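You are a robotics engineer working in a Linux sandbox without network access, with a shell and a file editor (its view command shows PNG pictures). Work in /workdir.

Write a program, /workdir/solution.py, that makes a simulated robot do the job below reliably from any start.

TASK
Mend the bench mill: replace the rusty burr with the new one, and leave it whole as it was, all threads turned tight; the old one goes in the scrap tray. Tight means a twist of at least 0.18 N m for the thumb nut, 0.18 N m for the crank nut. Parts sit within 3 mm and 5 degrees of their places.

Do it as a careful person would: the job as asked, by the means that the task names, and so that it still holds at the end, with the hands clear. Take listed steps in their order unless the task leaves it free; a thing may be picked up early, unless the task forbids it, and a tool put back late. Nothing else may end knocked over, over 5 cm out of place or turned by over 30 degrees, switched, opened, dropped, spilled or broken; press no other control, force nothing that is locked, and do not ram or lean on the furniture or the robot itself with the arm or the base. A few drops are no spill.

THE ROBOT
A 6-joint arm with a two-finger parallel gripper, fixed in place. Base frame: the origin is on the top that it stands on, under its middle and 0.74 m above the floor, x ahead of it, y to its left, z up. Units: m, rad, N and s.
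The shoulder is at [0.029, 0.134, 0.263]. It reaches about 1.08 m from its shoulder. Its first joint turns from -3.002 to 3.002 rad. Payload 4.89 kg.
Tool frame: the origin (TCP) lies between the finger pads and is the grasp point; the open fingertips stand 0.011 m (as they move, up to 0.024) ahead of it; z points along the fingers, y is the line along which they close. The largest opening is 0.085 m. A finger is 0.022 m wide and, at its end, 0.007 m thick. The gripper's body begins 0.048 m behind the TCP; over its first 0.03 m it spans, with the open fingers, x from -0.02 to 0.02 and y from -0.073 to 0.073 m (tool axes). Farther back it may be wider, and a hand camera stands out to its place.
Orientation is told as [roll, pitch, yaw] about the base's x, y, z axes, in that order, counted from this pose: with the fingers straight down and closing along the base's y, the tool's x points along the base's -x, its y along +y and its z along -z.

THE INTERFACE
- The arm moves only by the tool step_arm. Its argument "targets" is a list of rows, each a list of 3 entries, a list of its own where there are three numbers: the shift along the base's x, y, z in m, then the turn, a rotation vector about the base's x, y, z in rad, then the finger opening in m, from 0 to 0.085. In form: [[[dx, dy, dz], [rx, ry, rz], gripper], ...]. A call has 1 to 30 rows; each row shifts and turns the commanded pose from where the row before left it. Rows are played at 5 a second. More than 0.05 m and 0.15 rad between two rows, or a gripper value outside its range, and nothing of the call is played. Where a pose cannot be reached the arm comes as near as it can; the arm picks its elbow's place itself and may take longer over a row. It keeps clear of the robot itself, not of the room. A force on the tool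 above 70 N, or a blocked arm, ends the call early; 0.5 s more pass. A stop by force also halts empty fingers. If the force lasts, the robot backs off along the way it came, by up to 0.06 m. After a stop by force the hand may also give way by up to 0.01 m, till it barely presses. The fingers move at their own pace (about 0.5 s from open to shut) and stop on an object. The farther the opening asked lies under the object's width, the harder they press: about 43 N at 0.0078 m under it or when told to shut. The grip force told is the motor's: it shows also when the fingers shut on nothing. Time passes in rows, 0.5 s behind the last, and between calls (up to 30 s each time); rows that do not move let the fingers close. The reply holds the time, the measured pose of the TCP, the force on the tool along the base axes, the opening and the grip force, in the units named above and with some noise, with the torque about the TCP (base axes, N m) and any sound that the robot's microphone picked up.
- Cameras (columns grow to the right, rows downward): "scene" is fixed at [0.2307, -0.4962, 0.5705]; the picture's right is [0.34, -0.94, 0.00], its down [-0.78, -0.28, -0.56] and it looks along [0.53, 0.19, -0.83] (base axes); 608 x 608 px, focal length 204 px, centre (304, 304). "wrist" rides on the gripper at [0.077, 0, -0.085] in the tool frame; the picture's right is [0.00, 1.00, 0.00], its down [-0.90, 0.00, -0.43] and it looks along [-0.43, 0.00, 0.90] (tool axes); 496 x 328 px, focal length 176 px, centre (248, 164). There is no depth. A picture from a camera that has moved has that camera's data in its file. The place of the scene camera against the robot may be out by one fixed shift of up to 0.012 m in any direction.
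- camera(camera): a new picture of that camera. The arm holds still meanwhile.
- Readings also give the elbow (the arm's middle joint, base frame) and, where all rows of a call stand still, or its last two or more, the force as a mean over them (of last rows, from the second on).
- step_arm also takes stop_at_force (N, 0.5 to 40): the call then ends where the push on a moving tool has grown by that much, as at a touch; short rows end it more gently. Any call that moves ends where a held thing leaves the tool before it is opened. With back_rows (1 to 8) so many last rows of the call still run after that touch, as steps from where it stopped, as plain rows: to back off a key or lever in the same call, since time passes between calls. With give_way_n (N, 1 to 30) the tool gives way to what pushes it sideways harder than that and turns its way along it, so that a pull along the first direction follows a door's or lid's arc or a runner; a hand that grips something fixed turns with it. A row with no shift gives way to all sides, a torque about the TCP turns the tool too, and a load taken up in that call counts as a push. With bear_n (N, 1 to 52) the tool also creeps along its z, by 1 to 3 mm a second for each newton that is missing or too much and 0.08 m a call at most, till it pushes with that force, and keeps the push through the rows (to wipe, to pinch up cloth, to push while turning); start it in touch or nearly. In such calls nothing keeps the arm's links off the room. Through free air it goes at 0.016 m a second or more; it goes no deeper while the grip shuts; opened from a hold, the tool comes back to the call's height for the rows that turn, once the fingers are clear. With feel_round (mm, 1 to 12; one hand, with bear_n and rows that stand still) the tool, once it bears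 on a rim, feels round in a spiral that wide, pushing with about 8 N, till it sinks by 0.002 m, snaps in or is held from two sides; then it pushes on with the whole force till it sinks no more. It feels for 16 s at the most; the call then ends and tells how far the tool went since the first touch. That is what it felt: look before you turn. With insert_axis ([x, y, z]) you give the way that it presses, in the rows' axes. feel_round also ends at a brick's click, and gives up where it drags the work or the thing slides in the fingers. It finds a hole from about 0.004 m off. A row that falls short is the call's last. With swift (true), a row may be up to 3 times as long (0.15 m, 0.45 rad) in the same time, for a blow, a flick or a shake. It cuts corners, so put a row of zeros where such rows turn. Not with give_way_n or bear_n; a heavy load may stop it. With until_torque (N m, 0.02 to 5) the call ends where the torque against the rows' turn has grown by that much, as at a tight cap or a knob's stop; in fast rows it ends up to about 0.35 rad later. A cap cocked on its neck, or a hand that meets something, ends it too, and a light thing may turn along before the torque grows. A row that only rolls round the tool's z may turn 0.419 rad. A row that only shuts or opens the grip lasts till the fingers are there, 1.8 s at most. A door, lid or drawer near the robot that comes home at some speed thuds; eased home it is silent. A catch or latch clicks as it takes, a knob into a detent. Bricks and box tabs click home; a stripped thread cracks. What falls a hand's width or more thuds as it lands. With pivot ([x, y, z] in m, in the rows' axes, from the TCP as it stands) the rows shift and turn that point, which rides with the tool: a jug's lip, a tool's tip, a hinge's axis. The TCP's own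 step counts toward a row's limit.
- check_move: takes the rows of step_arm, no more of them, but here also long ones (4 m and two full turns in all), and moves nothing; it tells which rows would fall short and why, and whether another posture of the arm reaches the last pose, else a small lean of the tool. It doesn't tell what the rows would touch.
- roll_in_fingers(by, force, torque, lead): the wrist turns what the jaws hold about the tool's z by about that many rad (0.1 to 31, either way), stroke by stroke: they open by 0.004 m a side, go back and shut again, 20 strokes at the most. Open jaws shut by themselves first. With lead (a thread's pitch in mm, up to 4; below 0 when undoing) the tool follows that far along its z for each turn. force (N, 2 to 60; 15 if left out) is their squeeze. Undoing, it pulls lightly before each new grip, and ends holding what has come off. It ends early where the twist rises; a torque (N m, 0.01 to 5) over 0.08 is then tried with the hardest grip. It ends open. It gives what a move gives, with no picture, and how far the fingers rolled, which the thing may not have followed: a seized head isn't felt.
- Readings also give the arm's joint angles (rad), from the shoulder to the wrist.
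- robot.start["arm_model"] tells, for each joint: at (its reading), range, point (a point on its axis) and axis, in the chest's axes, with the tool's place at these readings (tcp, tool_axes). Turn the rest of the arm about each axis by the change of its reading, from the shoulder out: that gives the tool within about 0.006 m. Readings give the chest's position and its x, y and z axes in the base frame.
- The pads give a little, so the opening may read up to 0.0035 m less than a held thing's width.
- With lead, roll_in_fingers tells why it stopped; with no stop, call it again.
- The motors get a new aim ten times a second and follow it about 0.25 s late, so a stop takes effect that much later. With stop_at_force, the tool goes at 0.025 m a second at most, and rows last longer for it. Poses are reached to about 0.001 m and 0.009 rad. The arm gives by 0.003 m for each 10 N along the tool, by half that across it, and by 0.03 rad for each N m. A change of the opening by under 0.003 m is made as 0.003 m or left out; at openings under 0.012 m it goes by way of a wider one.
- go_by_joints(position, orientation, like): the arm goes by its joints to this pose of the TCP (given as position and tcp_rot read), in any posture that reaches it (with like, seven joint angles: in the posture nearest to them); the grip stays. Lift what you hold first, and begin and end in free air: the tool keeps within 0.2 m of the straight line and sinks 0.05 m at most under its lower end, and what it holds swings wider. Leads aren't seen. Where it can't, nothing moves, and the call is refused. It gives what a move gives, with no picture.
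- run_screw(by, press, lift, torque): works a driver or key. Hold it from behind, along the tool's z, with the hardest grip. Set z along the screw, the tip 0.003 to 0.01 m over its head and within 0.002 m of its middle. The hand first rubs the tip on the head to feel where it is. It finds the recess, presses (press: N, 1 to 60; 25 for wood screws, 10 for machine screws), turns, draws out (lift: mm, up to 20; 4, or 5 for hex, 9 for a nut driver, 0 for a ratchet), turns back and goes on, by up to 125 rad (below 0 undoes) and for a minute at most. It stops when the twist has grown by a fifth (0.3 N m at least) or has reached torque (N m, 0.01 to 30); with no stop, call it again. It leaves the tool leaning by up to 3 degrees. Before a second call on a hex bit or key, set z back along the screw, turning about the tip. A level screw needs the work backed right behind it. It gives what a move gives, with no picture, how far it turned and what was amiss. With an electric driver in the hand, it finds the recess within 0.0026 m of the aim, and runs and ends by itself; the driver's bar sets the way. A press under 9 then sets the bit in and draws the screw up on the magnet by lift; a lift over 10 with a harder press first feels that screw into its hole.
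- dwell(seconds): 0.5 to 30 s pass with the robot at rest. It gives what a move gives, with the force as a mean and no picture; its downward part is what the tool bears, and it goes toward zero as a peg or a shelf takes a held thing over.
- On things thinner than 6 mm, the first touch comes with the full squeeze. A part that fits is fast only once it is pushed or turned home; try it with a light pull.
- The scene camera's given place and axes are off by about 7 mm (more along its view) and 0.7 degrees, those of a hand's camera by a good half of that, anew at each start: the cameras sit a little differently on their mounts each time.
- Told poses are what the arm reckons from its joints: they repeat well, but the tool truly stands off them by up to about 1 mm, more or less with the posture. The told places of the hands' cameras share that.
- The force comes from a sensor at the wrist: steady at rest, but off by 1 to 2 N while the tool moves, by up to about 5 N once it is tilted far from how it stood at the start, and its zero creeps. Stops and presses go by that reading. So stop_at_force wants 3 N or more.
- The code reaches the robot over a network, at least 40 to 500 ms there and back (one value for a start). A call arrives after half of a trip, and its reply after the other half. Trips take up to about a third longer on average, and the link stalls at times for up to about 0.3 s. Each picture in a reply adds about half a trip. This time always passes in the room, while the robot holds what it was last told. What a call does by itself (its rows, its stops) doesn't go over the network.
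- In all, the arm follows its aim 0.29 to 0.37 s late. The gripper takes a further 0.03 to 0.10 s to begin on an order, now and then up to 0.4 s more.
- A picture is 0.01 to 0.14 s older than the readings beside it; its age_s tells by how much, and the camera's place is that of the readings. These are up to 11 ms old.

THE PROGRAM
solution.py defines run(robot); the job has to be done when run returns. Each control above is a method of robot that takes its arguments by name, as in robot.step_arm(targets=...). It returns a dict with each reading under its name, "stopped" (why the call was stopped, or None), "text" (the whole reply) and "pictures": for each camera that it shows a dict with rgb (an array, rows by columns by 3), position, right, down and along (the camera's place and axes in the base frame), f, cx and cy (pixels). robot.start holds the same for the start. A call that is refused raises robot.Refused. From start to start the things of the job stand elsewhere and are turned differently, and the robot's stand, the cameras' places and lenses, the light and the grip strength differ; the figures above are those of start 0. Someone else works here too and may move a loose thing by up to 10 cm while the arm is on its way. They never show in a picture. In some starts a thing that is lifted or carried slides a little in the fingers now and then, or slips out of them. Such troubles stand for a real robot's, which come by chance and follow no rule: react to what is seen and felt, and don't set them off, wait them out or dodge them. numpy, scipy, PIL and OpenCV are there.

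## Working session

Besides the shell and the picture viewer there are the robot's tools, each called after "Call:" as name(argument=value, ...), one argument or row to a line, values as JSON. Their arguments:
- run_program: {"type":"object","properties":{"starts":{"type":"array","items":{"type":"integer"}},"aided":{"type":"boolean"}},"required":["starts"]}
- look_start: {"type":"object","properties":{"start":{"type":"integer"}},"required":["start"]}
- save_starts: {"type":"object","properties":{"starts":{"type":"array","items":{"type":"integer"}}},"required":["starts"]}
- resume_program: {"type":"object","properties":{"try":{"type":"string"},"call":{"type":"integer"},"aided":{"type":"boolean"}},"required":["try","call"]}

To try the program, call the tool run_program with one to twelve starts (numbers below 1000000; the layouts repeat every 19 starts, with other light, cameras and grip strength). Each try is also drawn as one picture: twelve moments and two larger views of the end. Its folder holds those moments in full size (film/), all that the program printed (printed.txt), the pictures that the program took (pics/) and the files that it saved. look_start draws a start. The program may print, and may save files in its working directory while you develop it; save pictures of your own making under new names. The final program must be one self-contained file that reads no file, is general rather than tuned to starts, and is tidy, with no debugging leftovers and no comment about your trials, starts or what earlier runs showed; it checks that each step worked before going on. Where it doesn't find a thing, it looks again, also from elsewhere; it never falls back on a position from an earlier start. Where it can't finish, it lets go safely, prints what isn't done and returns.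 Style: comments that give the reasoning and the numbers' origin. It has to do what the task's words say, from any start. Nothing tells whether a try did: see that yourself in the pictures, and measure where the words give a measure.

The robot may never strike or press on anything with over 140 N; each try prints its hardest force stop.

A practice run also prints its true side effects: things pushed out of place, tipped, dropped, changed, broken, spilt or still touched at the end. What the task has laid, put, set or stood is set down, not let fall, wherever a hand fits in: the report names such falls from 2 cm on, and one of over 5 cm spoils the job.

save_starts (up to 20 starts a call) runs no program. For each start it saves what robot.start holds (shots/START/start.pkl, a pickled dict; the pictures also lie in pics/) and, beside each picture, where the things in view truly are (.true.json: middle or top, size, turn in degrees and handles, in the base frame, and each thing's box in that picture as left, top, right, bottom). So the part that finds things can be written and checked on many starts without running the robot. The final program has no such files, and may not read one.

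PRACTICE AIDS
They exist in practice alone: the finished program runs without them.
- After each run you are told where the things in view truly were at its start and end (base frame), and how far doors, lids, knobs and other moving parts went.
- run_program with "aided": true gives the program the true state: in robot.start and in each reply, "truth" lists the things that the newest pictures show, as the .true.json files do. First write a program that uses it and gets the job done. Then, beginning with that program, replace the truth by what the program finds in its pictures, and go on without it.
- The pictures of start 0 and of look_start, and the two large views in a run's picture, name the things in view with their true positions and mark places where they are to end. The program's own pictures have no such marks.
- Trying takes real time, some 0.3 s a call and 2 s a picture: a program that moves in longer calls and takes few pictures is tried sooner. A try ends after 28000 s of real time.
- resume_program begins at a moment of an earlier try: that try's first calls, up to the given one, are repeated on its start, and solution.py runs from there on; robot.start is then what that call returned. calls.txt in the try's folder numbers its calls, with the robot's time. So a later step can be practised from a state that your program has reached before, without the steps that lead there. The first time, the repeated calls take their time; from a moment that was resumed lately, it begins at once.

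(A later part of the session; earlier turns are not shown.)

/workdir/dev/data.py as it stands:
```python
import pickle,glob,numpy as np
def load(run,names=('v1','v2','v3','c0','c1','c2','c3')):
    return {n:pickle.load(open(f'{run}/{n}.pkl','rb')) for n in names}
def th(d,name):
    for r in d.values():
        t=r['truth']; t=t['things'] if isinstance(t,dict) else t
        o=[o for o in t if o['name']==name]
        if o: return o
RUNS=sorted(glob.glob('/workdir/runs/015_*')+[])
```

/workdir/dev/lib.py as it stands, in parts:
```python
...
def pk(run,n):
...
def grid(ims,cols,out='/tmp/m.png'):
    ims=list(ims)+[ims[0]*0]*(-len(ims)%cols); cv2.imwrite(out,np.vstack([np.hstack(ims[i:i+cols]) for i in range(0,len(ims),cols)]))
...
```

```bash
cd /workdir; sed -n 441,890p sol/40_job.py
```

```text
    def free_spot(self, part):
        """A bare place nearby for the held part, with room to take it up again, and the tool's yaw there."""
        arm, bench = self.arm, self.bench
        heights = self.heights(0.02)
        room = bench.depth(bench.bare & (heights == 0))
        places = bench.places[room[bench.cells(bench.places)] > 0.03]
        places = places[np.linalg.norm(places - arm.pivot, axis=1) < REACH + 0.09]       # lower down it reaches farther
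        if self.new_burr.where == "table":      # the leaning hand needs more room round that
            places = places[np.linalg.norm(places - self.new_burr.pose[:2], axis=1) > 0.14]
        # Near the table's edge, a part that slips would be lost.
        cost = (np.linalg.norm(places - arm.aim[:2], axis=1) + 3 * self.overswing(places) + 1.5 * bench.overhung(places)
                + 2 * np.maximum(0.14 - bench.to_edge[bench.cells(places)], 0))
        corners = np.vstack([solid.corners for solid in part.solids])
        spare = 0.04 if part.stray and part is self.crank else 0.015        # its next grip is at its other end
        for place in places[np.argsort(cost)]:
            yaws = arm.swing(place) + np.radians(np.arange(-120, 61 if part.stroke and not part.tilt else 121, 30))
            for yaw in sorted(yaws, key=lambda yaw: abs(yaw - arm.yaw) + 9 * self.overswing(place, yaw, part.lean)):
                pose = np.append(place, yaw - part.turn)
                if (room[bench.cells(placed(corners, pose))].min() > spare
                        and self.clearance(part, heights, place, yaw) > -0.008 and not self.cramped(part, heights, place, yaw)
                        and self.wrist_clear(heights, self.grip_point(part, place, yaw), yaw, part.lean)
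                        and (not part.tilt or self.tipping_poses(part, pose, heights))
                        and arm.reaches(self.grip_point(part, place, yaw), yaw, part.lean)):
                    return place, yaw
        raise Trouble(f"there is no room to put the {part.name} down")

    # ------------------------------------------------------------ picking up and setting down

    def grasp(self, part):
        self.arm.jaws(part.shut)
        if not part.least <= self.arm.width <= part.most:
            self.lose(part, "is not where the fingers shut")

    def lower_fingers(self, part, foot):
        """Down round a part by feel, in case it has been moved since it was seen."""
        slack = 0.012 if part.stray else 0.003      # resting on the mill's foot, 10 mm up, they still get a grip
        if self.feel_to(foot + part.above) and self.arm.position[2] > foot + part.above + slack:
            self.balk(f"the fingers met something on the way down to the {part.name}")

    def take(self, part, yaw, floor=0.0):
        """Grip a part that lies at its known pose."""
        self.arm.grip = part.open
        point = self.grip_point(part, part.pose, yaw, floor)
        self.travel(point, point[2] + 0.05, yaw, part.lean)
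        part.where = "lost"     # unless the grip succeeds
        self.lower_fingers(part, floor)
        self.grasp(part)
        part.where, part.turn = "hand", self.arm.yaw - part.pose[2]

    def pick(self, part):
        """Take up a part from the table, after a close look at where it is now."""
        arm = self.arm
        for _ in range(4):
            self.retrieve(part)
            yaw = self.choose_grip(part, part.pose)
            arm.grip = WIDE if part.lean else min(part.open + 0.01, WIDE)
            self.travel(self.grip_point(part, part.pose, yaw), part.above + 0.06, yaw, part.lean)
            expected, pose = part.pose, self.spot(part, arm.look())
            part.pose = expected if pose is None else pose
            turned = wrap(part.pose[2] + part.facing - yaw, np.pi) if part.long else 0.0
            if pose is None or np.linalg.norm(pose[:2] - expected[:2]) > 0.008 or abs(turned) > 0.15:
                part.where = "lost"
                continue
            self.take(part, yaw + turned)
            if not self.cramped(part, self.heights(0.0), pose, yaw):
                break
            self.park(part)
        else:
            raise Trouble(f"the {part.name} does not stay in its place")
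        if part.stroke:     # flat pads centre a thing one way only, so a nut is gripped crosswise too
            arm.play([(STILL, STILL, part.open)] + arm.roll(np.pi / 2, part.open))
            self.grasp(part)

    def set_down(self, part, place, yaw, floor=0.0):
        """Lower the held part until it rests, and only then let go."""
        arm = self.arm
        point = self.grip_point(part, place, yaw, floor)
        self.travel(point, point[2] + 0.045, yaw, part.lean)
        # A part that was taken up aslant is pressed level. Any may have slid by up to the pads' overlap with it.
        if not self.feel_to(floor, 12 if part.prop else 3) or arm.position[2] > point[2] + 0.018:
            self.bench.places = self.bench.places[np.linalg.norm(self.bench.places - place[:2], axis=1) > 0.06]
            self.balk(f"the place for the {part.name} is not clear")
        arm.jaws(part.open)
        part.pose = np.append(place[:2], arm.yaw - part.turn)
        part.rest()
        self.go_height(point[2] + 0.05)

    def park(self, part):
        self.set_down(part, *self.free_spot(part))

    def tip_over(self, part, first, last):
        """Grip a tipped part with the hand leaning one way, and set it down leaning the other."""
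        arm, lift = self.arm, 0.04 * UP
        arm.grip = part.open
        self.travel(first[0], first[0][2] + lift[2], *first[1:])
        self.feel_to(first[0][2])
        self.grasp(part)
        self.go((first[0] + lift, *first[1:]), (last[0] + lift, *last[1:]))
        self.feel_to(0.01, 3)
        arm.jaws(part.open)
        self.go_height(arm.aim[2] + lift[2])

    def retrieve(self, part):
        """Get a lost part to stand upright on the table, with nothing high within the hand's half-width."""
        for _ in range(8):
            if part.where != "lost":
                return
            sure, floor = self.find(part), self.floor_at(part.pose)
            poses = sure and part.tilt and not floor and self.tipping_poses(part, part.pose, self.heights(0.01))
            if poses:
                self.tip_over(part, *poses)
            elif not sure or part.tilt or floor or self.heights(0.075)[self.bench.cells(part.axis_pose())] > 0.05:
                self.take(part, self.choose_grip(part, part.pose, floor), floor)
                if self.feel_to(self.arm.aim[2] + 0.02, 14):
                    part.where = "lost"
                    self.balk("what the fingers hold does not come up")
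                self.park(part)
            else:
                part.rest()
        raise Trouble(f"the {part.name} does not stay upright")

    # ------------------------------------------------------------ work at the mill

    def seat_yaw(self, part):
        """The tool's yaw at a part's seat; for a nut, the middle of its strokes."""
        if part.lean:
            if self.burr_yaw is None:
                self.burr_yaw = self.choose_grip(part, self.mill, part.seat[2], mill=False) - self.mill[2]
            return self.arm.wound(self.mill[2] + self.burr_yaw, self.mill)
        period = np.pi / 4 if part is self.crank_nut else np.pi     # the nuts have eight flats
        return self.arm.wound(self.mill[2] + (part.facing or 0.0), placed(part.seat, self.mill), period)

    def hover(self, part):
        """Measure the mill from over a part's seat, with an empty hand.

        The same view serves when the part comes off and goes on, so its errors cancel.
        """
        arm = self.arm
        for _ in range(4):
            yaw = self.seat_yaw(part)
            arm.grip = WIDE
            self.travel(placed(part.seat, self.mill), HOVER, yaw, part.lean)
            pose, agreement = fit([arm.look()], self.mill_solids(), self.mill, (4, 3, 2, 1.5))
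            if agreement < 0.6:
                self.find_mill()
                continue
            moved, self.mill = gap(pose, self.mill), pose
            if moved < 0.006:
                if part.mill is None or gap(pose, part.mill) > 0.0008:      # less than that is noise
                    part.mill = pose
                return yaw
        raise Trouble("the mill does not stay in its place")

    def reach_in(self, part, yaw):
        """Put the open fingers round a part that sits on the mill."""
        self.arm.grip = part.open
        point = self.grip_point(part, placed(part.seat, part.mill), yaw)
        self.go((np.append(point[:2], HOVER), yaw, part.lean))
        self.lower_fingers(part, part.seat[2])

    def lift_off(self, part):
        """Draw a part straight up off its post, stopping if it catches."""
        clear = (0.118 if part in self.thumb_nuts else 0.18) + part.above
        if self.feel_to(min(clear, self.arm.aim[2] + 0.03), 14):
            part.where = "mill"
            raise Trouble(f"the {part.name} does not come off")
        self.go_height(clear + 0.01)

    def feel_axis(self, nut, low):
        """Centre the hand on a nut: jaws that shut off-centre are pushed sideways."""
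        arm = self.arm
        for _ in range(3):
            worst = 0.0
            for yaw in (low + np.pi / 2, low):
                arm.play([(STILL, STILL, nut.open)] + arm.roll(yaw - arm.yaw + 1e-6, nut.open))
                free = arm.force
                self.grasp(nut)
                closing = np.append(heading(yaw + np.pi / 2), 0)
                push = (arm.force - free) @ closing
                axis = arm.position + closing * push / PADS
                worst = max(worst, abs(push))
                arm.play([(STILL, STILL, nut.open), (closing * ((axis - arm.aim) @ closing), STILL, nut.open)])
            if worst < 4:
                break
        nut.seat[:2] = relative(arm.aim, nut.mill)[:2]

    def regrip(self, nut, yaw, z):
        """Rows that open, turn back to a yaw at a height, and shut again."""
        arm, loose = self.arm, nut.width + 0.008
        return ([(STILL, STILL, loose), ((z - arm.aim[2]) * UP, STILL, loose)] + arm.roll(yaw - arm.yaw + 1e-6, loose)
                + [(STILL, STILL, loose), (STILL, STILL, nut.shut)])

    def on_thread(self, nut, zero):
        """Whether a gripped nut holds against a 3 mm lift, which then takes 5 to 8 N."""
        self.arm.play([(0.003 * UP, STILL, nut.shut)])
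        return self.arm.force[2] - zero < -3

    def unscrew(self, nut, low):
        arm = self.arm
        zero, lead = arm.force[2], PITCH * nut.stroke / (2 * np.pi)
        for stroke in range(int(12 * 2 * np.pi / nut.stroke)):      # twelve turns would clear any stud
            z = min(nut.seat[2] + stroke * lead, nut.start + 0.002) + nut.above
            stopped = arm.play(self.regrip(nut, low, z) + [(lead / 2 * UP, STILL, nut.shut)]
                               + arm.roll(nut.stroke, nut.shut) + [(lead / 2 * UP, STILL, nut.shut)])
            if stopped or abs(arm.width - nut.width) > 0.004:
                raise Trouble(f"the fingers lost the {nut.name}")
            if not self.on_thread(nut, zero) and not self.feel_to(arm.aim[2] + 0.006, 6):
                return
        raise Trouble(f"the {nut.name} does not come undone")

    def insert(self, part, point, yaw, foot):
        """Lower the held part at a point until its foot is at that height, feeling round if it catches."""
        arm, depth, slack = self.arm, foot + part.above, 0.002
        self.travel(point, arm.aim[2], yaw, part.lean)
        for offset in [np.zeros(2)] + [0.0012 * heading(yaw + turn) for turn in (0, np.pi, np.pi / 2, -np.pi / 2)]:
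            if offset.any():
                self.go_height(arm.position[2] + 0.005)
                self.go((np.append(point[:2] + offset, arm.aim[2]), yaw, part.lean))
            if not self.feel_to(depth - 0.005) or arm.position[2] < depth - 0.004:
                break
            if arm.position[2] > depth + slack and not part.lean:
                arm.play([(STILL, STILL, part.shut)] * 3, bear_n=6, feel_round=3)
                self.check_hold()
            if abs(arm.position[2] - depth) <= slack:
                return
        raise Trouble(f"the {part.name} does not go home")

    def screw_down(self, nut, high):
        """Run a nut down its thread until it resists, and tighten it."""
        arm = self.arm
        lead, foot, turns = PITCH * nut.stroke / (2 * np.pi), arm.aim[2] - nut.above, 0.0
        while turns < 10:
            engaged = nut.where == "mill"
            arm.play(self.regrip(nut, high, foot + nut.above)[:-1])
            zero_force, zero_twist = arm.force[2], arm.twist
            # Until the thread has taken, the nut is pressed down by 1 mm, about 3 N.
            stopped = arm.play([(STILL, STILL, nut.shut), (-(lead / 2 if engaged else 0.001) * UP, STILL, nut.shut)]
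                               + arm.roll(-nut.stroke, nut.shut, 0.3), until_torque=0.1)
            if abs(arm.width - nut.width) > 0.004:
                self.check_hold()
                raise Trouble(f"the fingers lost the {nut.name}")
            turns += (high - arm.yaw) / (2 * np.pi)
            if stopped and self.tighten(nut, high, zero_twist):
                nut.where = "mill"
                if turns < 4:       # from the thread's start to the seat is over five turns
                    raise Trouble(f"the {nut.name} jams on its thread")
                return
            if engaged:
                foot = max(foot - lead, nut.seat[2])
            elif self.on_thread(nut, zero_force):
                nut.where, turns = "mill", nut.stroke / (2 * np.pi)
            elif turns > 2.5:
                break
        raise Trouble(f"the {nut.name} does not run down its thread")

    def tighten(self, nut, high, zero):
        """Turn on in small steps; on its seat the twist grows by about 0.03 N m with each. True once tight."""
        arm = self.arm
        for _ in range(40):
            if arm.yaw < high - nut.stroke:
                arm.play(self.regrip(nut, high, nut.seat[2] + nut.above)[:-1])
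                zero = arm.twist
                self.grasp(nut)
            arm.play([(STILL, -0.05 * UP, nut.shut)])
            if arm.twist - zero > TIGHT:
                arm.jaws(nut.shut)
                if arm.twist - zero > TIGHT - 0.04:     # a second reading rules out a chance peak
                    return True
        return False

    def release(self, part):
        self.arm.jaws(part.open)
        part.where = "mill"
        self.go_height(HOVER)

    # ------------------------------------------------------------ the steps

    def take_off(self, part):
        """Get a part off the mill and onto the table; the rusty burr stays in the hand."""
        arm = self.arm
        if part.where == "mill":
            yaw = self.hover(part)
            if part.stroke:
                low = yaw - part.stroke / 2
                self.reach_in(part, low + np.pi / 2)
                self.feel_axis(part, low)
                self.unscrew(part, low)
            else:
                self.reach_in(part, yaw)
                if part.home is None and part is not self.crank:    # that sags once its nut is off
                    seat = np.append(placed(part.seat, part.mill)[:2], part.mill[2])
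                    part.home = relative(self.see_between_fingers(part, seat, part.seat[2]), part.mill)
                self.grasp(part)
            part.where, part.turn = "hand", arm.yaw - part.mill[2]
            self.lift_off(part)
        if part.where == "hand" and part is not self.old_burr:
            self.park(part)
        self.retrieve(part)

    def scrap(self, burr):
        if self.scrap_in_tray() and burr.where in ("tray", "lost"):
            burr.where = "tray"
            return
        if burr.where == "tray":
            burr.where = "lost"
        self.take_off(burr)
        if burr.where != "hand":
            self.pick(burr)
        self.set_down(burr, self.tray, self.choose_grip(burr, self.tray, 0.03), TRAY.top)
        burr.where = "tray"
        if not self.scrap_in_tray():
            raise Trouble("the rusty burr is not in the tray")

    def put_on(self, part):
        arm = self.arm
        self.take_off(part)     # a try that failed may have left it askew on the mill
        yaw = self.hover(part)
        self.pick(part)
        goal = np.append(placed(part.home[:2], part.mill), part.mill[2] + part.home[2])
        if part.long:
            yaw = arm.wound(goal[2] + part.turn, goal)
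        self.travel(self.grip_point(part, goal, yaw), 0.195 + part.above, yaw, part.lean)
        seen = self.see_between_fingers(part, goal, arm.position[2] - part.above)
        point = arm.position[:2] + goal[:2] - seen[:2]
        yaw += wrap(arm.rotation.as_euler("xyz")[2] - arm.yaw) + wrap(goal[2] - seen[2])
        self.insert(part, point, yaw, part.seat[2])
        self.release(part)

    def screw_on(self, nut):
        arm = self.arm
        self.take_off(nut)      # after a failed try the thread is begun afresh
        high = self.hover(nut) + nut.stroke / 2
        axis = placed(nut.seat, nut.mill)[:2]
        self.pick(nut)
        self.travel(axis, nut.start + nut.above + 0.022, high)
        seen = self.see_between_fingers(nut, np.append(axis, 0), arm.position[2] - nut.above)
        if np.linalg.norm(seen[:2] - arm.position[:2]) > 0.002:
            raise Trouble(f"the {nut.name} has slid off the hand's axis")
        self.insert(nut, axis, high, nut.start)
        if np.linalg.norm(arm.position[:2] - axis) > 0.0012:
            self.feel_axis(nut, high - np.pi / 2)
        self.screw_down(nut, high)
        self.release(nut)

    def crank_error(self):
        """How far the crank stands turned from where it was, seen along its arm."""
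        self.hover(self.crank)
        guesses = self.crank.mill + np.radians([0, -5, 5, -10, 10])[:, None] * UP
        pose, _ = best_fit([self.arm.look()], raised(CRANK, self.crank.seat[2]), guesses, (4, 3, 2, 1.5))
        return wrap(pose[2] - self.crank.mill[2])

    def fit_crank(self):
        """Tightening drags the crank along, so it is set ahead by that much; 5 degrees are allowed."""
        self.crank.home = np.append(self.crank_nut.seat[:2], np.radians(1.5))
        for attempt, limit in enumerate(np.radians([3, 3.5, 4, 4.5, 4.5])):
            if attempt:
                self.persist(self.take_off, self.crank_nut)
            self.persist(self.put_on, self.crank)
            self.persist(self.screw_on, self.crank_nut)
            error = self.persist(self.crank_error)
            if abs(error) < limit:
                return
            self.crank.home[2] -= error / 3      # the drag varies from try to try
        raise Trouble("the crank does not stay in its old direction")

    def recover(self):
        """Get the hand up and empty, whatever state a step left it in."""
        arm, part = self.arm, self.held()
        arm.resync()
        if not part:
            arm.jaws(min(arm.width + 0.014, WIDE))
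        if arm.aim[2] < HOVER - 0.005:
            self.feel_to(arm.aim[2] + 0.03, 15)
            self.go_height(max(arm.aim[2], HOVER))
        if part:
            self.park(part)

    def persist(self, step, *parts):
        """Try a step up to eight times. Each try starts from what is seen then."""
        for attempt in range(8):
            try:
                if attempt:
                    self.recover()
                return step(*parts)
            except (Trouble, self.arm.robot.Refused) as trouble:
                print(f"Trouble: {trouble}.")
        raise Trouble("eight tries at a step failed")

    def strip(self):
        """Take the stack off. A part that is lost may lie under the hopper, so the rest comes off first."""
        for part in self.stack:
            try:
                self.persist(self.take_off, part)
            except Trouble:
                if part.where != "lost":
                    raise
        for part in self.stack:
            self.persist(self.take_off, part)

    def rebuild(self):
        self.persist(self.scrap, self.old_burr)
        self.new_burr.mill, self.new_burr.home = self.old_burr.mill, self.old_burr.home
        self.persist(self.put_on, self.new_burr)
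        self.persist(self.put_on, self.hopper)
        for nut in self.thumb_nuts[::-1]:
            self.persist(self.screw_on, nut)
        self.fit_crank()
        self.persist(self.scrap, self.old_burr)     # a last look that it is still there

    def mend(self):
        self.persist(self.survey)
        self.strip()
        try:
            self.rebuild()
        except Trouble:     # something may have fallen into the works
            self.persist(self.recover)
            self.strip()
            self.rebuild()

    def withdraw(self):
        """Leave the hand empty and high up, with the shoulder swung back from the table."""
        if self.held():
            self.recover()
        self.travel(self.arm.pivot + [0.52, 0], SURVEY, 0.0)

    def undone(self):
        wanted = [(part, "tray" if part is self.old_burr else "mill") for part in self.parts]
        return ", ".join(f"{part.name}: {part.where}, not {place}" for part, place in wanted if part.where != place)


def run(robot):
    job = Job(robot)
    try:
        job.mend()
        print("The mill has its new burr and is whole again; the rusty burr is in the tray.")
    except Trouble as trouble:
        print(f"The job is not done: {trouble}. {job.undone()}")
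    try:
        job.persist(job.withdraw)
    except Trouble:
        print("The hand could not be taken clear.")
```

```bash
cd /workdir; ls /tmp/*.py dev; cat dev/lib.py; cat /tmp/t5.py; cat dev/trace.py; ls runs | tail -20
```

```text
/tmp/a.py
/tmp/b.py
/tmp/c.py
/tmp/cal.py
/tmp/d.py
/tmp/det.py
/tmp/e.py
/tmp/f.py
/tmp/g.py
/tmp/mp.py
/tmp/sol_slip.py
/tmp/t1.py
/tmp/t2.py
/tmp/t3.py
/tmp/t4.py
/tmp/t5.py
/tmp/t6.py
/tmp/t7.py

dev:
base.py
build.sh
data.py
e1.py
e10.py
e11.py
e12.py
e13.py
e14.py
e2.py
e3.py
e4.py
e5.py
e6.py
e7.py
e8.py
e9.py
ed.py
exp.py
inject.py
lib.py
maps.py
mkslip.sh
mont.py
ops.py
pm.py
sl.py
slip.py
sum.sh
trace.py
tv.sh
vz.py
import sys; sys.path.insert(0,'/workdir/dev')
from data import *
import glob
for f in sorted(glob.glob('/workdir/sol/[0-8]*.py')): exec(compile(open(f).read(),f,'exec'))
np.set_printoptions(precision=2,suppress=True,linewidth=220)
def overlay(view,solids,pose,scale=4,box=None):
    im=cv2.resize(np.clip(view.image,0,255).astype(np.uint8),None,fx=scale,fy=scale,interpolation=cv2.INTER_CUBIC)[...,::-1].copy()
    allp=[]
    for i,pts,px,ac in visible_edges(view,solids,pose):
        seen,st=nearest_edges(view,px,ac,1.5); allp.append(px)
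        for a,b,s in zip(px,seen,st):
            cv2.circle(im,tuple(np.round((a+.5)*scale-.5).astype(int)),1,(0,0,255),-1)
            if s>.1: cv2.circle(im,tuple(np.round((b+.5)*scale-.5).astype(int)),0,(255,255,0),-1)
    if box:
        c=(np.vstack(allp).min(0)+np.vstack(allp).max(0))/2*scale; im=cv2.getRectSubPix(im,box,tuple(map(float,c)))
    return im
def covers_from(pic,w=0.085):
    # tool frame from the nominal mount
    A=np.array([pic['right'],pic['down'],pic['along']]).T; M=np.array([[0,1,0],[-.902,0,-.431],[-.431,0,.902]]).T
    R=A@M.T; p=np.array(pic['position'])-R@[0.077,0,-0.085]
    tip=np.interp(w,[0.026,0.05,0.076,0.085],[0.0237,0.0208,0.0142,0.0107])
    out=[]
    for s in(-1,1):
        out.append(np.vstack([lattice([-.012,.012],[s*w/2,s*(w/2+.009)],[tip]),lattice([-.02,.02],[s*(w/2-.004),s*(w/2+.032)],[tip-.05]),lattice([-.02,.02],[s*.01,s*.07],[-.08])])@R.T+p)
    out.append(lattice([-.02,.025],[-.04,.04],[-.048,-.08])@R.T+p)
    return out
def pk(run,n):
    d=pickle.load(open(f'/workdir/runs/{run}/p{n:04d}.pkl','rb')); a=d['arm']
    hand=[from_tool(p,np.array(a['position']),Rotation.from_euler('xyz',a['tcp_rot'])) for p in hand_shape(a['width'])[:3]]
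    R=Rotation.from_euler('xyz',a['tcp_rot'])
    if 'eye' not in d:
        p0=pickle.load(open(f'/workdir/runs/{run}/p0002.pkl','rb')); q=p0['pictures']['wrist']; R0=Rotation.from_euler('xyz',p0['arm']['tcp_rot'])
        d['eye']=(R0.inv().apply(np.array(q['position'])-p0['arm']['position']),(R0.inv()*Rotation.from_matrix(np.array([q['right'],q['down'],q['along']]).T)).as_rotvec())
    v=View(d['pictures']['wrist'],a['position']+R.apply(d['eye'][0]),(R*Rotation.from_rotvec(d['eye'][1])).as_matrix(),d['mount'],hand); t=d.get('truth') or []; t=t['things'] if isinstance(t,dict) else t
    v.truth=t; v.arm=a; v.raw=np.asarray(d['pictures']['wrist']['rgb'],np.uint8); return v
def zoom(v,centre,size,scale,pts=()):
    c=v.project(np.array(centre,float)); M=np.array([[scale,0,size[0]/2-c[0]*scale],[0,scale,size[1]/2-c[1]*scale]])
    im=cv2.warpAffine(v.raw,M,size,flags=cv2.INTER_CUBIC)[...,::-1].copy()
    for k,P in enumerate(pts):
        for p in v.project(np.array(P,float)): cv2.circle(im,tuple(np.round(M@[*p,1]).astype(int)),1,[(0,0,255),(0,255,0),(255,255,0),(255,0,255)][k%4],-1)
    return im
def grid(ims,cols,out='/tmp/m.png'):
    ims=list(ims)+[ims[0]*0]*(-len(ims)%cols); cv2.imwrite(out,np.vstack([np.hstack(ims[i:i+cols]) for i in range(0,len(ims),cols)]))
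import re
def job(run):
    T=open(f'/workdir/runs/{run}/trace.txt').read()
    ns=[int(x) for x in re.findall(r'#(\d+) PIC survey',T)]; nxt=int(re.search(r'#(\d+) PIC hover',T)[1])
    views=[pk(run,n) for n in ns]; m=pk(run,nxt).mount
    for v in views: v.mount=m
    class A(_Arm):
        def __init__(s,r): s.pivot=np.array([0.06,0.0]); s.aim=np.array([.5,-.3,.3]); s.yaw=s.lean=0; s.now={'position':[.6,.26,.35]}
        def reaches(s,*a): return True
    global Arm; Arm=A
    j=Job(None); p=[float(x) for x in re.findall(r'fit survey.*-> \[([^\]]*)\]',T)[-1].split()]
    j.mill=np.array([p[0]/1e3,p[1]/1e3,np.radians(p[2])])
    j.bench=Bench(views[:-5],views[-5:],j.mill[:2]); j.bench.forget(BODY[1],j.mill); j.views=views; b=j.bench; j.crowded=b.fixed[b.cells(lattice([0.24,0.29],span(-0.2,0.1),[0])[:,:2]+j.arm.pivot)].max()>0.1
    j.tray=search_all(views, TRAY_MARKS, j.mill, TRAY_YAWS)[1]
    return j
_Arm=Arm
def showmap(j,H,pts=(),s=5):
    im=cv2.resize(cv2.applyColorMap((H/0.3*255).astype(np.uint8),cv2.COLORMAP_JET),None,fx=s,fy=s,interpolation=0)
    for p in pts:
        c=((np.array(p[:2])-j.bench.corner)/Bench.CELL+.5)*s; cv2.circle(im,(int(c[1]),int(c[0])),2,(255,255,255),-1)
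    return im[::-1,::-1]
exec(open('/workdir/dev/lib.py').read())
for run in sys.argv[1:]:
    j=job(run); T=open(f'/workdir/runs/{run}/trace.txt').read()
    pics=[int(x) for x in re.findall(r'#(\d+) PIC (?:examine|circle_over)',T)]; last=None
    for m in re.finditer(r'@@ examine #(\d+) ([a-z ]*) \[.* truth (.*)',T):
        n=int(m[1]); name=m[2]; part=next(p for p in j.parts if p.name==name)
        if m[3]==last: continue
        last=m[3]
        for p in j.stack: p.where='lost' if j.stack.index(p)<=j.stack.index(part) else 'mill'
        vs=[pk(run,k) for k in pics if k<=n][-3:]; place=np.array(vs[0].arm['position']); truth=min(eval(m[3]),key=lambda t:np.hypot(*(np.array(t[0][:2])-place[:2])))
        if name=='crank': place=np.array(truth[0]); place[:2]+=0.04*heading(np.radians(truth[1]))
        part.pose=np.array([0,0,np.radians(truth[1])+0.3]); j.circle_over=lambda *a: vs
        r=sorted(j.examine(part,place),key=lambda q:-q[0])
        print(run[-3:],n,name,[(round(float(a),3),int(np.degrees(t)),int(h*1e3),(p*[1e3,1e3,57.3]).round().astype(int).tolist()) for a,t,h,p in r[:2]],truth)

# ---- development tracing only
import pickle as _pk, functools as _ft, sys as _sys
np.set_printoptions(precision=4, suppress=True, linewidth=250)
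_LOG=open('trace.txt','w'); _J={'seen':set()}
def _w(*a): print(*a,file=_LOG,flush=True)
def _stack():
    f=_sys._getframe(2); n=[]
    while f:
        if f.f_code.co_name in Job.__dict__: n.append(f.f_code.co_name)
        f=f.f_back
    return '<'.join(n[:2])
class _Spy:
    def __init__(s,r): s.r=r; s.start=r.start; s.Refused=r.Refused; s.n=0
    def __getattr__(s,k):
        fn=getattr(s.r,k)
        def call(**kw):
            s.n+=1; r=fn(**kw)
            if k=='camera':
                r['pictures']['wrist']['n']=s.n
                _pk.dump(dict(r,arm={a:b for a,b in _J['job'].arm.now.items() if a not in('pictures','truth')},mount=_J['job'].arm.mount.copy(),eye=(_J['job'].arm.eye[0],_J['job'].arm.eye[1].as_rotvec())),open('p%04d.pkl'%s.n,'wb'))
                t=r.get('truth') or []; t=t['things'] if isinstance(t,dict) else t
                ch=[(o['name'],o.get('centre'),o.get('yaw'),o.get('tilt')) for o in t]
                new=[c for c in ch if str(c) not in _J.setdefault('seen',set())]; _J['seen'].update(map(str,ch))
                _w('#%d PIC'%s.n,_stack(),*new)
            elif k=='step_arm':
                _w('#%d %.1f'%(s.n,r['time_s']),_stack(),np.array(r['position'])*1e3,r['tcp_rot'],'F',r['contact_force'],'Mz',r['moment'][2],'w',r['width'],'j1',r['joint angles'][0],
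                   ' '.join(a for a in kw if a!='targets'),(r['stopped'] or '')[:90],r.get('sound',''),r.get('the tool went since the first touch',''))
            return r
        return call
_fit=fit
def fit(views,solids,pose,*a,**k):
    p,q=_fit(views,solids,pose,*a,**k); S=np.array([1e3,1e3,57.2958]); _w('   fit',_stack(),(np.array(pose)*S).round(1),'->',(p*S).round(2),'%.2f'%q,(views[0].mount*1e3).round(1) if len(views)>1 else ''); return p,q
_search=search
def search(*a,**k):
    f=_search(*a,**k); _w('   search',_stack(),[(round(float(s),2),(p*[1e3,1e3,57.3]).round().tolist()) for s,p in f[:2]]); return f
_init=Job.__init__
def _i(s,r): _J['job']=s; _init(s,r)
Job.__init__=_i
_persist=Job.persist
def _p(s,step,*parts):
    _w('==',step.__name__,*[p.name for p in parts]); _pk.dump({k:v for k,v in s.__dict__.items() if k!='arm'}|{'mount':s.arm.mount},open('state%04d.pkl'%s.arm.robot.n,'wb')) if False else None
    return _persist(s,step,*parts)
Job.persist=_p
_ti=Trouble.__init__
def _t(s,*a): _w('!! TROUBLE',*a); _ti(s,*a)
Trouble.__init__=_t
_run=run
def run(robot):
    _run(_Spy(robot)); print('sim end', _J['job'].arm.now['time_s'])
031_start204
031_start205
031_start206
031_start207
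031_start208
031_start209
032_start201
032_start202
032_start203
032_start204
032_start206
032_start8
033_start201
033_start204
034_start201
034_start208
035_start201
035_start202
035_start204
035_start208
```

```bash
cd /workdir; cat dev/mkslip.sh; cat dev/sl.py; cat dev/sum.sh; cat dev/tv.sh; cat dev/ed.py; cat /tmp/t3.py
```

```text
#!/bin/bash
# usage: mkslip.sh seed counts
cd /workdir; dev/build.sh && sed -i 's/for attempt in range(8):/for attempt in range(4):/' solution.py && cat dev/slip.py >> solution.py && echo "_SEED=$1; _COUNTS=$2" >> solution.py && python3 -m py_compile solution.py
import sys,re
for r in sys.argv[1:]:
    print('---',r); out=''; seen=None
    for i,l in enumerate(open(f'/workdir/runs/{r}/trace.txt'),1):
        l=l.strip()
        if l.startswith('@@ slip'):
            if out: print(out)
            out=f'{i}:'+l[8:]+' >'; seen=None
        elif l.startswith('@@ examine'):
            m=re.match(r'@@ examine (#\d+) [a-z ]*(\[.*\]) truth (.*)',l); R=eval(m[2]); T=eval(m[3])
            if R and T: t=min(T,key=lambda t:abs(t[0][0]*1e3-R[0][3][0])+abs(t[0][1]*1e3-R[0][3][1])); s=f'{R[0][0]:.2f}/{R[0][1]}/{R[0][2]}(z{t[0][2]*1e3:.0f},t{t[2]})'
            else: s='-'
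            out+=' '+s
        elif l.startswith('!! TROUBLE') and 'dropped' not in l[-8:]: out+=f' [{i}:{l[11:].replace("the ","")}]'
        elif l.startswith('@@ rec'): out+=' OK'
        elif l.startswith('@@ FAILED'): out+=' FAILED'
    print(out)
#!/bin/bash
# per-run digest: troubles, insert outcomes, tightening
for r in "$@"; do echo "--- $r"; python3 - "$r" <<'P'
import re,sys
L=open(f'/workdir/runs/{sys.argv[1]}/trace.txt').read().split('\n'); out=[]; step=None
def flush():
    if step: out.append(f"{step[0]}:{step[1]}"+(" "+" ".join(step[2]) if step[2] else ""))
for i,l in enumerate(L,1):
    if l.startswith('=='): flush(); step=[i,l[3:].replace('take_off','-').replace('put_on','+').replace('screw_on','+').replace(' ',''),[]]; continue
    if l.startswith('!!'): step[2].append(f'[{i}: {l[11:]}]')
    elif 'feel_round' in l: step[2].append('FR')
    elif 'go<insert' in l: step[2].append('RETRY')
    elif 'passed its limit' in l: step[2].append(f'FORCE@{i}')
    elif 'release<' in l:
        m=re.search(r'Mz (\S+)',L[i-2])
        if 'tighten' in L[i-2]: step[2].append('Mz'+m[1])
    elif 'fit crank_error' in l and 'fit crank_error' not in L[i]: pass
flush(); print(' | '.join(o for o in out if ' ' in o or o is out[-1]))
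P
done
#!/bin/bash
# compact trace view: run from to
sed -n "$2,$3p" /workdir/runs/$1/trace.txt | sed -e 's/  */ /g' -e 's/, /,/g' -e 's/\[ /[/g' -e 's/ \]/]/g' -e 's/ j1 [-0-9.]*//' -e 's/stopped in row \([0-9]*\): /STOP\1 /' -e 's/; the.*//' | cut -c1-${4:-175}
def sub(p,*pairs):
    s=open(p).read()
    for a,b in pairs:
        assert s.count(a)==1,(p,a,s.count(a)); s=s.replace(a,b)
    open(p,'w').write(s)
def between(p,a,b,new):
    s=open(p).read(); i=s.index(a); j=s.index(b,i) if b else len(s); open(p,'w').write(s[:i]+new+s[j:])
exec(open('/workdir/dev/maps.py').read())
import inspect,textwrap
src=open('/workdir/sol/40_job.py').read()
body=src[src.index('    def free_spot'):src.index('    # ------------------------------------------------------------ picking up')]
for r in RUNS+['032_start8','032_start206']:
    j=job(r)
    if not j.crowded: continue
    rings=[f for v in j.views for f in search(v,BURR_MARKS,j.mill,0.6,[0],0.002,1)]; rings=[(s,p) for s,p in rings if s>.75]
    j.new_burr.pose=max(rings,key=lambda ring: sum(s for s,p in rings if gap(p,ring[1])<0.015))[1]; j.new_burr.where='table'; j.bench.forget(BURR[1],j.new_burr.pose)
    s,p=search_all(j.views,CUP_MARKS,j.mill,[0])
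    if s>.85: j.bench.fixed=j.bench.heights([([CUP],p)],0.0)
    for W in (3,):
        ns={}; exec(textwrap.dedent(body.replace('3 * self.overswing(places)',f'{W} * self.overswing(places)')),globals(),ns)
        for p in j.stack: p.where='mill'
        out=[]; j.reserved=None; j.arm.aim=np.append(j.mill[:2],.25); j.hopper.turn=0; pass
        for p in j.stack:
            j.arm.aim=np.append(placed(p.seat,j.mill)[:2],0.25); j.arm.yaw=j.seat_yaw(p); p.where='hand'; p.turn=j.arm.yaw-j.mill[2]
            try:
                pl,y=ns['free_spot'](j,p); p.where='table'; p.pose=np.append(pl,y-p.turn); out.append('%s/%.2f'%((pl*1e3).round().astype(int).tolist(),j.overswing(pl)))
            except Trouble as e: out.append(str(e)); p.where='lost'
        print(r,int(r.split('start')[1])%19,W,(j.mill*[1e3,1e3,57.3]).round(),*out)
```

```bash
cd /workdir; python3 dev/sl.py 035_start201 035_start204 035_start208 035_start202 | grep -n -i -E "^---|burr" | cut -c1-420; grep -n "@@ examine.*burr" runs/035_start20*/trace.txt | cut -c1-260 | head -40
```

```text
1:--- 035_start201
11:6907:rusty burr dir -136 after 21 mm > [6948:rusty burr is nowhere to be seen] [6985:rusty burr is nowhere to be seen] [7022:rusty burr is nowhere to be seen] [7059:rusty burr is nowhere to be seen] [7060:eight tries at a step failed] FAILED
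12:7072:new burr dir -170 after 53 mm > 0.85/0/0(z11,t180) [7117:fingers met something on way down to new burr] 0.86/0/0(z11,t180) OK
13:--- 035_start204
21:7144:rusty burr dir -11 after 56 mm > 0.95/0/0(z11,t0) OK
22:7193:rusty burr dir 174 after 28 mm > [7234:rusty burr is nowhere to be seen] [7271:rusty burr is nowhere to be seen] [7308:rusty burr is nowhere to be seen] [7345:rusty burr is nowhere to be seen] [7346:eight tries at a step failed] FAILED
23:7358:new burr dir 118 after 60 mm > 0.57/0/32(z24,t90) 0.58/0/24(z24,t90) 0.31/0/0(z24,t90) [7484:fingers met something on way down to new burr] 0.59/0/8(z24,t90) 0.59/0/0(z24,t90) [7584:new burr is not where fingers shut] 0.59/0/0(z25,t90) 0.16/0/0(z25,t90) - 0.20/0/0(z25,t90) [7710:new burr is not where fingers shut] 0.58/0/8(z25,t90) 0.13/0/0(z25,t90) - 0.18/0/0(z25,t90) [7841:new burr slipped out of fingers] [
24:--- 035_start208
34:6611:rusty burr dir 126 after 69 mm > - [6685:place for rusty burr is not clear] OK - 0.60/0/0(z11,t180) - [6920:rusty burr does not stay in its place] - 0.60/0/0(z11,t180) - 0.59/0/0(z11,t180) [7220:rusty burr does not stay in its place] - 0.59/0/0(z11,t180) 0.60/0/0(z11,t180) - [7520:rusty burr does not stay in its place] 0.60/0/0(z11,t180) 0.60/0/0(z11,t180) 0.59/0/0(z11,t180) - [7820:rusty burr does not stay i
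35:7873:new burr dir 139 after 25 mm > 0.59/0/0(z25,t90) 0.57/0/24(z25,t90) OK
36:--- 035_start202
44:7966:rusty burr dir 70 after 36 mm > - OK - - -
45:8151:rusty burr dir 44 after 111 mm > - [8221:rusty burr is nowhere to be seen] - [8286:rusty burr is nowhere to be seen] - [8352:rusty burr is nowhere to be seen] - [8418:rusty burr is nowhere to be seen] [8419:eight tries at a step failed] FAILED
46:8435:new burr dir 17 after 99 mm > - OK
runs/035_start201/trace.txt:7111:@@ examine #1692 new burr [(0.854, 0, 0, [562, -526, 0]), (0.598, 0, 0, [562, -525, 0])] truth [([0.562, -0.525, 0.011], 106.0, 180)]
runs/035_start201/trace.txt:7154:@@ examine #1711 new burr [(0.865, 0, 0, [562, -526, 0]), (0.6, 0, 0, [562, -526, 0])] truth [([0.562, -0.525, 0.011], 106.0, 180)]
runs/035_start202/trace.txt:8013:@@ examine #1389 rusty burr [(0.959, 0, 0, [729, -174, 0])] truth []
runs/035_start202/trace.txt:8063:@@ examine #1415 rusty burr [(0.97, 0, 0, [611, -250, 0]), (0.596, 0, 0, [611, -249, 0])] truth []
runs/035_start202/trace.txt:8102:@@ examine #1430 rusty burr [(0.951, 0, 0, [611, -250, 0]), (0.596, 0, 0, [611, -249, 0])] truth []
runs/035_start202/trace.txt:8141:@@ examine #1445 rusty burr [(0.959, 0, 0, [611, -250, 0]), (0.596, 0, 0, [611, -249, 0])] truth []
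runs/035_start202/trace.txt:8205:@@ examine #1471 rusty burr [(0.491, 0, 0, [582, -163, 0])] truth []
runs/035_start202/trace.txt:8278:@@ examine #1494 rusty burr [(0.449, 0, 0, [582, -163, 0])] truth []
runs/035_start202/trace.txt:8336:@@ examine #1512 rusty burr [(0.434, 0, 0, [582, -164, 0])] truth []
runs/035_start202/trace.txt:8402:@@ examine #1533 rusty burr [(0.487, 0, 0, [583, -164, 0])] truth []
runs/035_start202/trace.txt:8475:@@ examine #1564 new burr [(0.97, 0, 0, [711, -530, 0]), (0.6, 0, 0, [711, -530, 0])] truth []
runs/035_start204/trace.txt:7182:@@ examine #1561 rusty burr [(0.951, 0, 0, [506, -439, 0]), (0.596, 0, 0, [506, -439, 0])] truth [([0.506, -0.438, 0.011], 121.0, 0)]
runs/035_start204/trace.txt:7396:@@ examine #1634 new burr [(0.575, 0, 32, [350, -130, 0]), (0.348, 0, 0, [360, -147, 0])] truth [([0.388, -0.151, 0.024], 168.0, 90)]
runs/035_start204/trace.txt:7454:@@ examine #1653 new burr [(0.582, 0, 24, [348, -133, 0]), (0.578, 0, 16, [347, -135, 0])] truth [([0.388, -0.151, 0.024], 168.0, 90)]
runs/035_start204/trace.txt:7481:@@ examine #1661 new burr [(0.311, 0, 0, [354, -133, 0])] truth [([0.388, -0.151, 0.024], 168.0, 90)]
runs/035_start204/trace.txt:7528:@@ examine #1679 new burr [(0.587, 0, 8, [360, -132, 0]), (0.337, 0, 0, [348, -137, 0])] truth [([0.388, -0.151, 0.024], 168.0, 90)]
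runs/035_start204/trace.txt:7555:@@ examine #1687 new burr [(0.586, 0, 0, [359, -130, 0]), (0.296, 0, 0, [358, -134, 0])] truth [([0.388, -0.151, 0.024], 168.0, 90)]
runs/035_start204/trace.txt:7620:@@ examine #1713 new burr [(0.59, 0, 0, [358, -162, 0]), (0.584, 0, 16, [358, -166, 0])] truth [([0.384, -0.143, 0.025], 121.0, 90)]
runs/035_start204/trace.txt:7678:@@ examine #1732 new burr [(0.161, 0, 0, [340, -101, 0])] truth [([0.384, -0.143, 0.025], 121.0, 90)]
runs/035_start204/trace.txt:7679:@@ examine #1733 new burr [] truth [([0.384, -0.143, 0.025], 121.0, 90)]
runs/035_start204/trace.txt:7706:@@ examine #1741 new burr [(0.195, 0, 0, [335, -147, 0])] truth [([0.384, -0.143, 0.025], 121.0, 90)]
runs/035_start204/trace.txt:7756:@@ examine #1762 new burr [(0.585, 0, 8, [405, -144, 0]), (0.363, 0, 0, [402, -142, 0])] truth [([0.405, -0.159, 0.025], -177.0, 90)]
runs/035_start204/trace.txt:7807:@@ examine #1779 new burr [(0.131, 0, 0, [304, -120, 0])] truth [([0.405, -0.159, 0.025], -177.0, 90)]
runs/035_start204/trace.txt:7808:@@ examine #1780 new burr [] truth [([0.405, -0.159, 0.025], -177.0, 90)]
runs/035_start204/trace.txt:7835:@@ examine #1788 new burr [(0.176, 0, 0, [332, -154, 0])] truth [([0.405, -0.159, 0.025], -177.0, 90)]
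runs/035_start208/trace.txt:6649:@@ examine #1207 rusty burr [(0.596, 0, 0, [329, -353, 0]), (0.587, 0, 8, [329, -353, 0])] truth []
runs/035_start208/trace.txt:6730:@@ examine #1270 rusty burr [(0.594, 0, 0, [432, -131, 0]), (0.589, 0, 8, [432, -131, 0])] truth []
runs/035_start208/trace.txt:6804:@@ examine #1301 rusty burr [(0.596, 0, 0, [432, -131, 0]), (0.587, 0, 8, [431, -131, 0])] truth [([0.432, -0.131, 0.011], 53.0, 180)]
runs/035_start208/trace.txt:6878:@@ examine #1332 rusty burr [(0.596, 0, 0, [432, -131, 0]), (0.587, 0, 8, [432, -131, 0])] truth []
runs/035_start208/trace.txt:6956:@@ examine #1366 rusty burr [(0.596, 0, 0, [432, -131, 0]), (0.587, 0, 8, [432, -131, 0])] truth []
runs/035_start208/trace.txt:7030:@@ examine #1397 rusty burr [(0.596, 0, 0, [432, -131, 0]), (0.587, 0, 8, [432, -131, 0])] truth [([0.432, -0.132, 0.011], 53.0, 180)]
runs/035_start208/trace.txt:7104:@@ examine #1428 rusty burr [(0.596, 0, 0, [432, -131, 0]), (0.589, 0, 8, [432, -131, 0])] truth []
runs/035_start208/trace.txt:7178:@@ examine #1459 rusty burr [(0.594, 0, 0, [432, -131, 0]), (0.589, 0, 8, [432, -131, 0])] truth [([0.432, -0.131, 0.011], 53.0, 180)]
runs/035_start208/trace.txt:7256:@@ examine #1493 rusty burr [(0.596, 0, 0, [432, -131, 0]), (0.589, 0, 8, [432, -131, 0])] truth []
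runs/035_start208/trace.txt:7330:@@ examine #1524 rusty burr [(0.594, 0, 0, [432, -131, 0]), (0.587, 0, 8, [432, -131, 0])] truth [([0.433, -0.131, 0.011], 54.0, 180)]
runs/035_start208/trace.txt:7404:@@ examine #1555 rusty burr [(0.596, 0, 0, [432, -131, 0]), (0.587, 0, 8, [432, -131, 0])] truth [([0.432, -0.132, 0.011], 54.0, 180)]
runs/035_start208/trace.txt:7478:@@ examine #1586 rusty burr [(0.594, 0, 0, [432, -131, 0]), (0.589, 0, 8, [432, -131, 0])] truth []
runs/035_start208/trace.txt:7556:@@ examine #1620 rusty burr [(0.596, 0, 0, [432, -131, 0]), (0.587, 0, 8, [432, -131, 0])] truth [([0.432, -0.132, 0.011], 54.0, 180)]
runs/035_start208/trace.txt:7630:@@ examine #1651 rusty burr [(0.596, 0, 0, [432, -131, 0]), (0.587, 0, 8, [431, -131, 0])] truth [([0.432, -0.131, 0.011], 54.0, 180)]
runs/035_start208/trace.txt:7704:@@ examine #1682 rusty burr [(0.594, 0, 0, [432, -131, 0]), (0.589, 0, 8, [432, -131, 0])] truth [([0.433, -0.131, 0.011], 55.0, 180)]
```

```bash
cd /workdir; grep -n -E "TROUBLE|@@" runs/035_start202/trace.txt | cut -c1-200 | sed -n 1,50p
```

```text
91:@@ slip crank nut dir 141 after 52 mm
94:!! TROUBLE the crank nut dropped
142:@@ examine #73 crank nut [(0.869, 180, 0, [519, -242, 0]), (0.748, 0, 0, [519, -242, 0])] truth []
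147:!! TROUBLE the fingers met something on the way down to the crank nut
196:@@ examine #91 crank nut [(0.927, 180, 0, [519, -242, 0]), (0.81, 0, 0, [519, -242, 0])] truth []
201:!! TROUBLE the fingers met something on the way down to the crank nut
250:@@ examine #109 crank nut [(0.821, 180, 0, [519, -242, 0]), (0.694, 0, 0, [519, -242, 0])] truth []
255:!! TROUBLE the fingers met something on the way down to the crank nut
304:@@ examine #127 crank nut [(0.907, 180, 0, [519, -242, 0]), (0.776, 0, 0, [519, -242, 0])] truth []
309:!! TROUBLE the fingers met something on the way down to the crank nut
310:!! TROUBLE eight tries at a step failed
311:@@ FAILED crank nut eight tries at a step failed
339:@@ slip crank dir -101 after 73 mm
342:!! TROUBLE the crank dropped
440:@@ examine #171 crank [(0.875, -86, 0, [240, -435, 464]), (0.582, 0, 0, [240, -428, 484])] truth []
541:@@ examine #192 crank [(0.909, -86, 0, [250, -330, 398]), (0.584, 0, 0, [258, -325, 403])] truth []
642:@@ examine #211 crank [(0.919, 0, 0, [248, -331, 398]), (0.596, 0, 0, [249, -334, 398])] truth []
643:@@ recovered at #211 622.5
653:@@ slip crank dir -63 after 72 mm
656:!! TROUBLE the crank dropped
754:@@ examine #233 crank [(0.852, -86, 0, [496, -565, 164]), (0.582, 0, 0, [489, -558, 174])] truth []
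856:@@ examine #255 crank [(0.863, -86, 0, [252, -330, 217]), (0.588, 0, 0, [246, -334, 237])] truth []
957:@@ examine #274 crank [(0.896, 0, 0, [254, -330, 218]), (0.596, 0, 0, [254, -328, 217])] truth []
958:@@ recovered at #274 790.6
1058:@@ examine #286 crank [(0.892, 0, 0, [253, -330, 218]), (0.594, 0, 0, [254, -328, 218])] truth []
1157:@@ examine #298 crank [(0.905, 0, 0, [253, -330, 218]), (0.594, 0, 0, [253, -328, 218])] truth []
1256:@@ examine #310 crank [(0.896, 0, 0, [253, -330, 218]), (0.594, 0, 0, [252, -328, 213])] truth []
1263:!! TROUBLE the crank does not stay in its place
1359:@@ examine #325 crank [(0.901, 0, 0, [253, -330, 218]), (0.594, 0, 0, [253, -328, 218])] truth []
1458:@@ examine #337 crank [(0.883, 0, 0, [254, -330, 218]), (0.594, 0, 0, [253, -328, 213])] truth []
1557:@@ examine #349 crank [(0.878, 0, 0, [254, -330, 218]), (0.594, 0, 0, [253, -328, 218])] truth []
1656:@@ examine #361 crank [(0.932, 0, 0, [254, -330, 218]), (0.594, 0, 0, [253, -327, 218])] truth []
1663:!! TROUBLE the crank does not stay in its place
1759:@@ examine #376 crank [(0.914, 0, 0, [253, -330, 218]), (0.596, 0, 0, [252, -328, 218])] truth []
1858:@@ examine #388 crank [(0.905, 0, 0, [254, -330, 218]), (0.594, 0, 0, [253, -328, 213])] truth []
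1957:@@ examine #400 crank [(0.901, 0, 0, [253, -330, 218]), (0.594, 0, 0, [253, -328, 213])] truth []
2056:@@ examine #412 crank [(0.883, 0, 0, [254, -330, 218]), (0.594, 0, 0, [253, -328, 213])] truth []
2063:!! TROUBLE the crank does not stay in its place
2159:@@ examine #427 crank [(0.91, 0, 0, [253, -330, 218]), (0.594, 0, 0, [254, -327, 218])] truth []
2258:@@ examine #439 crank [(0.892, 0, 0, [253, -330, 218]), (0.594, 0, 0, [253, -327, 213])] truth []
2357:@@ examine #451 crank [(0.915, 0, 0, [253, -330, 218]), (0.594, 0, 0, [253, -327, 218])] truth []
2456:@@ examine #463 crank [(0.915, 0, 0, [253, -330, 218]), (0.594, 0, 0, [253, -327, 218])] truth []
2463:!! TROUBLE the crank does not stay in its place
2464:!! TROUBLE eight tries at a step failed
2465:@@ FAILED crank eight tries at a step failed
2550:@@ slip thumb nut dir 59 after 38 mm
2553:!! TROUBLE the thumb nut dropped
2602:@@ examine #561 thumb nut [(0.952, 180, 0, [650, -465, 0]), (0.769, 0, 0, [650, -466, 0])] truth []
2657:@@ examine #593 thumb nut [(0.944, 180, 0, [410, -491, 0]), (0.594, 0, 0, [410, -491, 0])] truth []
2695:@@ examine #612 thumb nut [] truth []
```

```bash
cd /workdir; dev/tv.sh 035_start202 958 966 230; dev/tv.sh 035_start202 1058 1066 230; python3 - <<'E'
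exec(open('/workdir/dev/lib.py').read())
T=open('/workdir/runs/035_start202/trace.txt').read()
ns=[int(x) for x in re.findall(r'#(\d+) PIC pick',T)][:4]; print(ns)
ims=[]
for n in ns[:2]:
    v=pk('035_start202',n); ims.append(cv2.resize(v.raw[...,::-1],None,fx=1.5,fy=1.5))
    ims.append(cv2.resize((np.dstack([v.maps['blue'],v.maps['table']*.5,v.maps['copper']])*255).astype(np.uint8),None,fx=1.5,fy=1.5))
grid(ims,2)
E
```

```text
@@ recovered at #274 790.6
== pick crank
#276 798.4 go<travel [201.8 -261.9 86.5] [0.002,-0.002,-0.906] F [0.6,0.7,0.1] Mz 0.03 w 0.0483 
#277 PIC pick<persist
 search sightings<spot [(1.0,[190.0,-253.0,218.0]),(0.98,[212.0,-263.0,213.0])]
 best_fit spot<pick [191.7 -251.6 217.6] 0.45
 best_fit spot<pick [208. -267.8 215.8] 0.53
 best_fit spot<pick [193.7 -276.1 231.1] 0.28
#278 804.7 go<travel [281.9 -219.3 299.5] [0.005,-0.006,-2.644] F [0.1,0.8,0.0] Mz 0.05 w 0.0853 
@@ examine #286 crank [(0.892,0,0,[253,-330,218]),(0.594,0,0,[254,-328,218])] truth []
#288 829.7 go<travel [201.1 -262.2 86.6] [-0.002,-0.002,-0.911] F [0.7,0.2,-0.2] Mz -0.01 w 0.0483 
#289 PIC pick<persist
 search sightings<spot [(1.0,[191.0,-253.0,218.0]),(0.96,[213.0,-263.0,213.0])]
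 best_fit spot<pick [194.3 -250.7 216.7] 0.53
 best_fit spot<pick [208. -268. 216.] 0.57
 best_fit spot<pick [193.8 -275.9 231.5] 0.27
#290 836.0 go<travel [281. -220.3 300.1] [0.002,-0.003,-2.644] F [-0.6,1.0,-0.1] Mz 0.01 w 0.0853 
#291 PIC look_at<lookouts
[54, 151, 214, 277]
```

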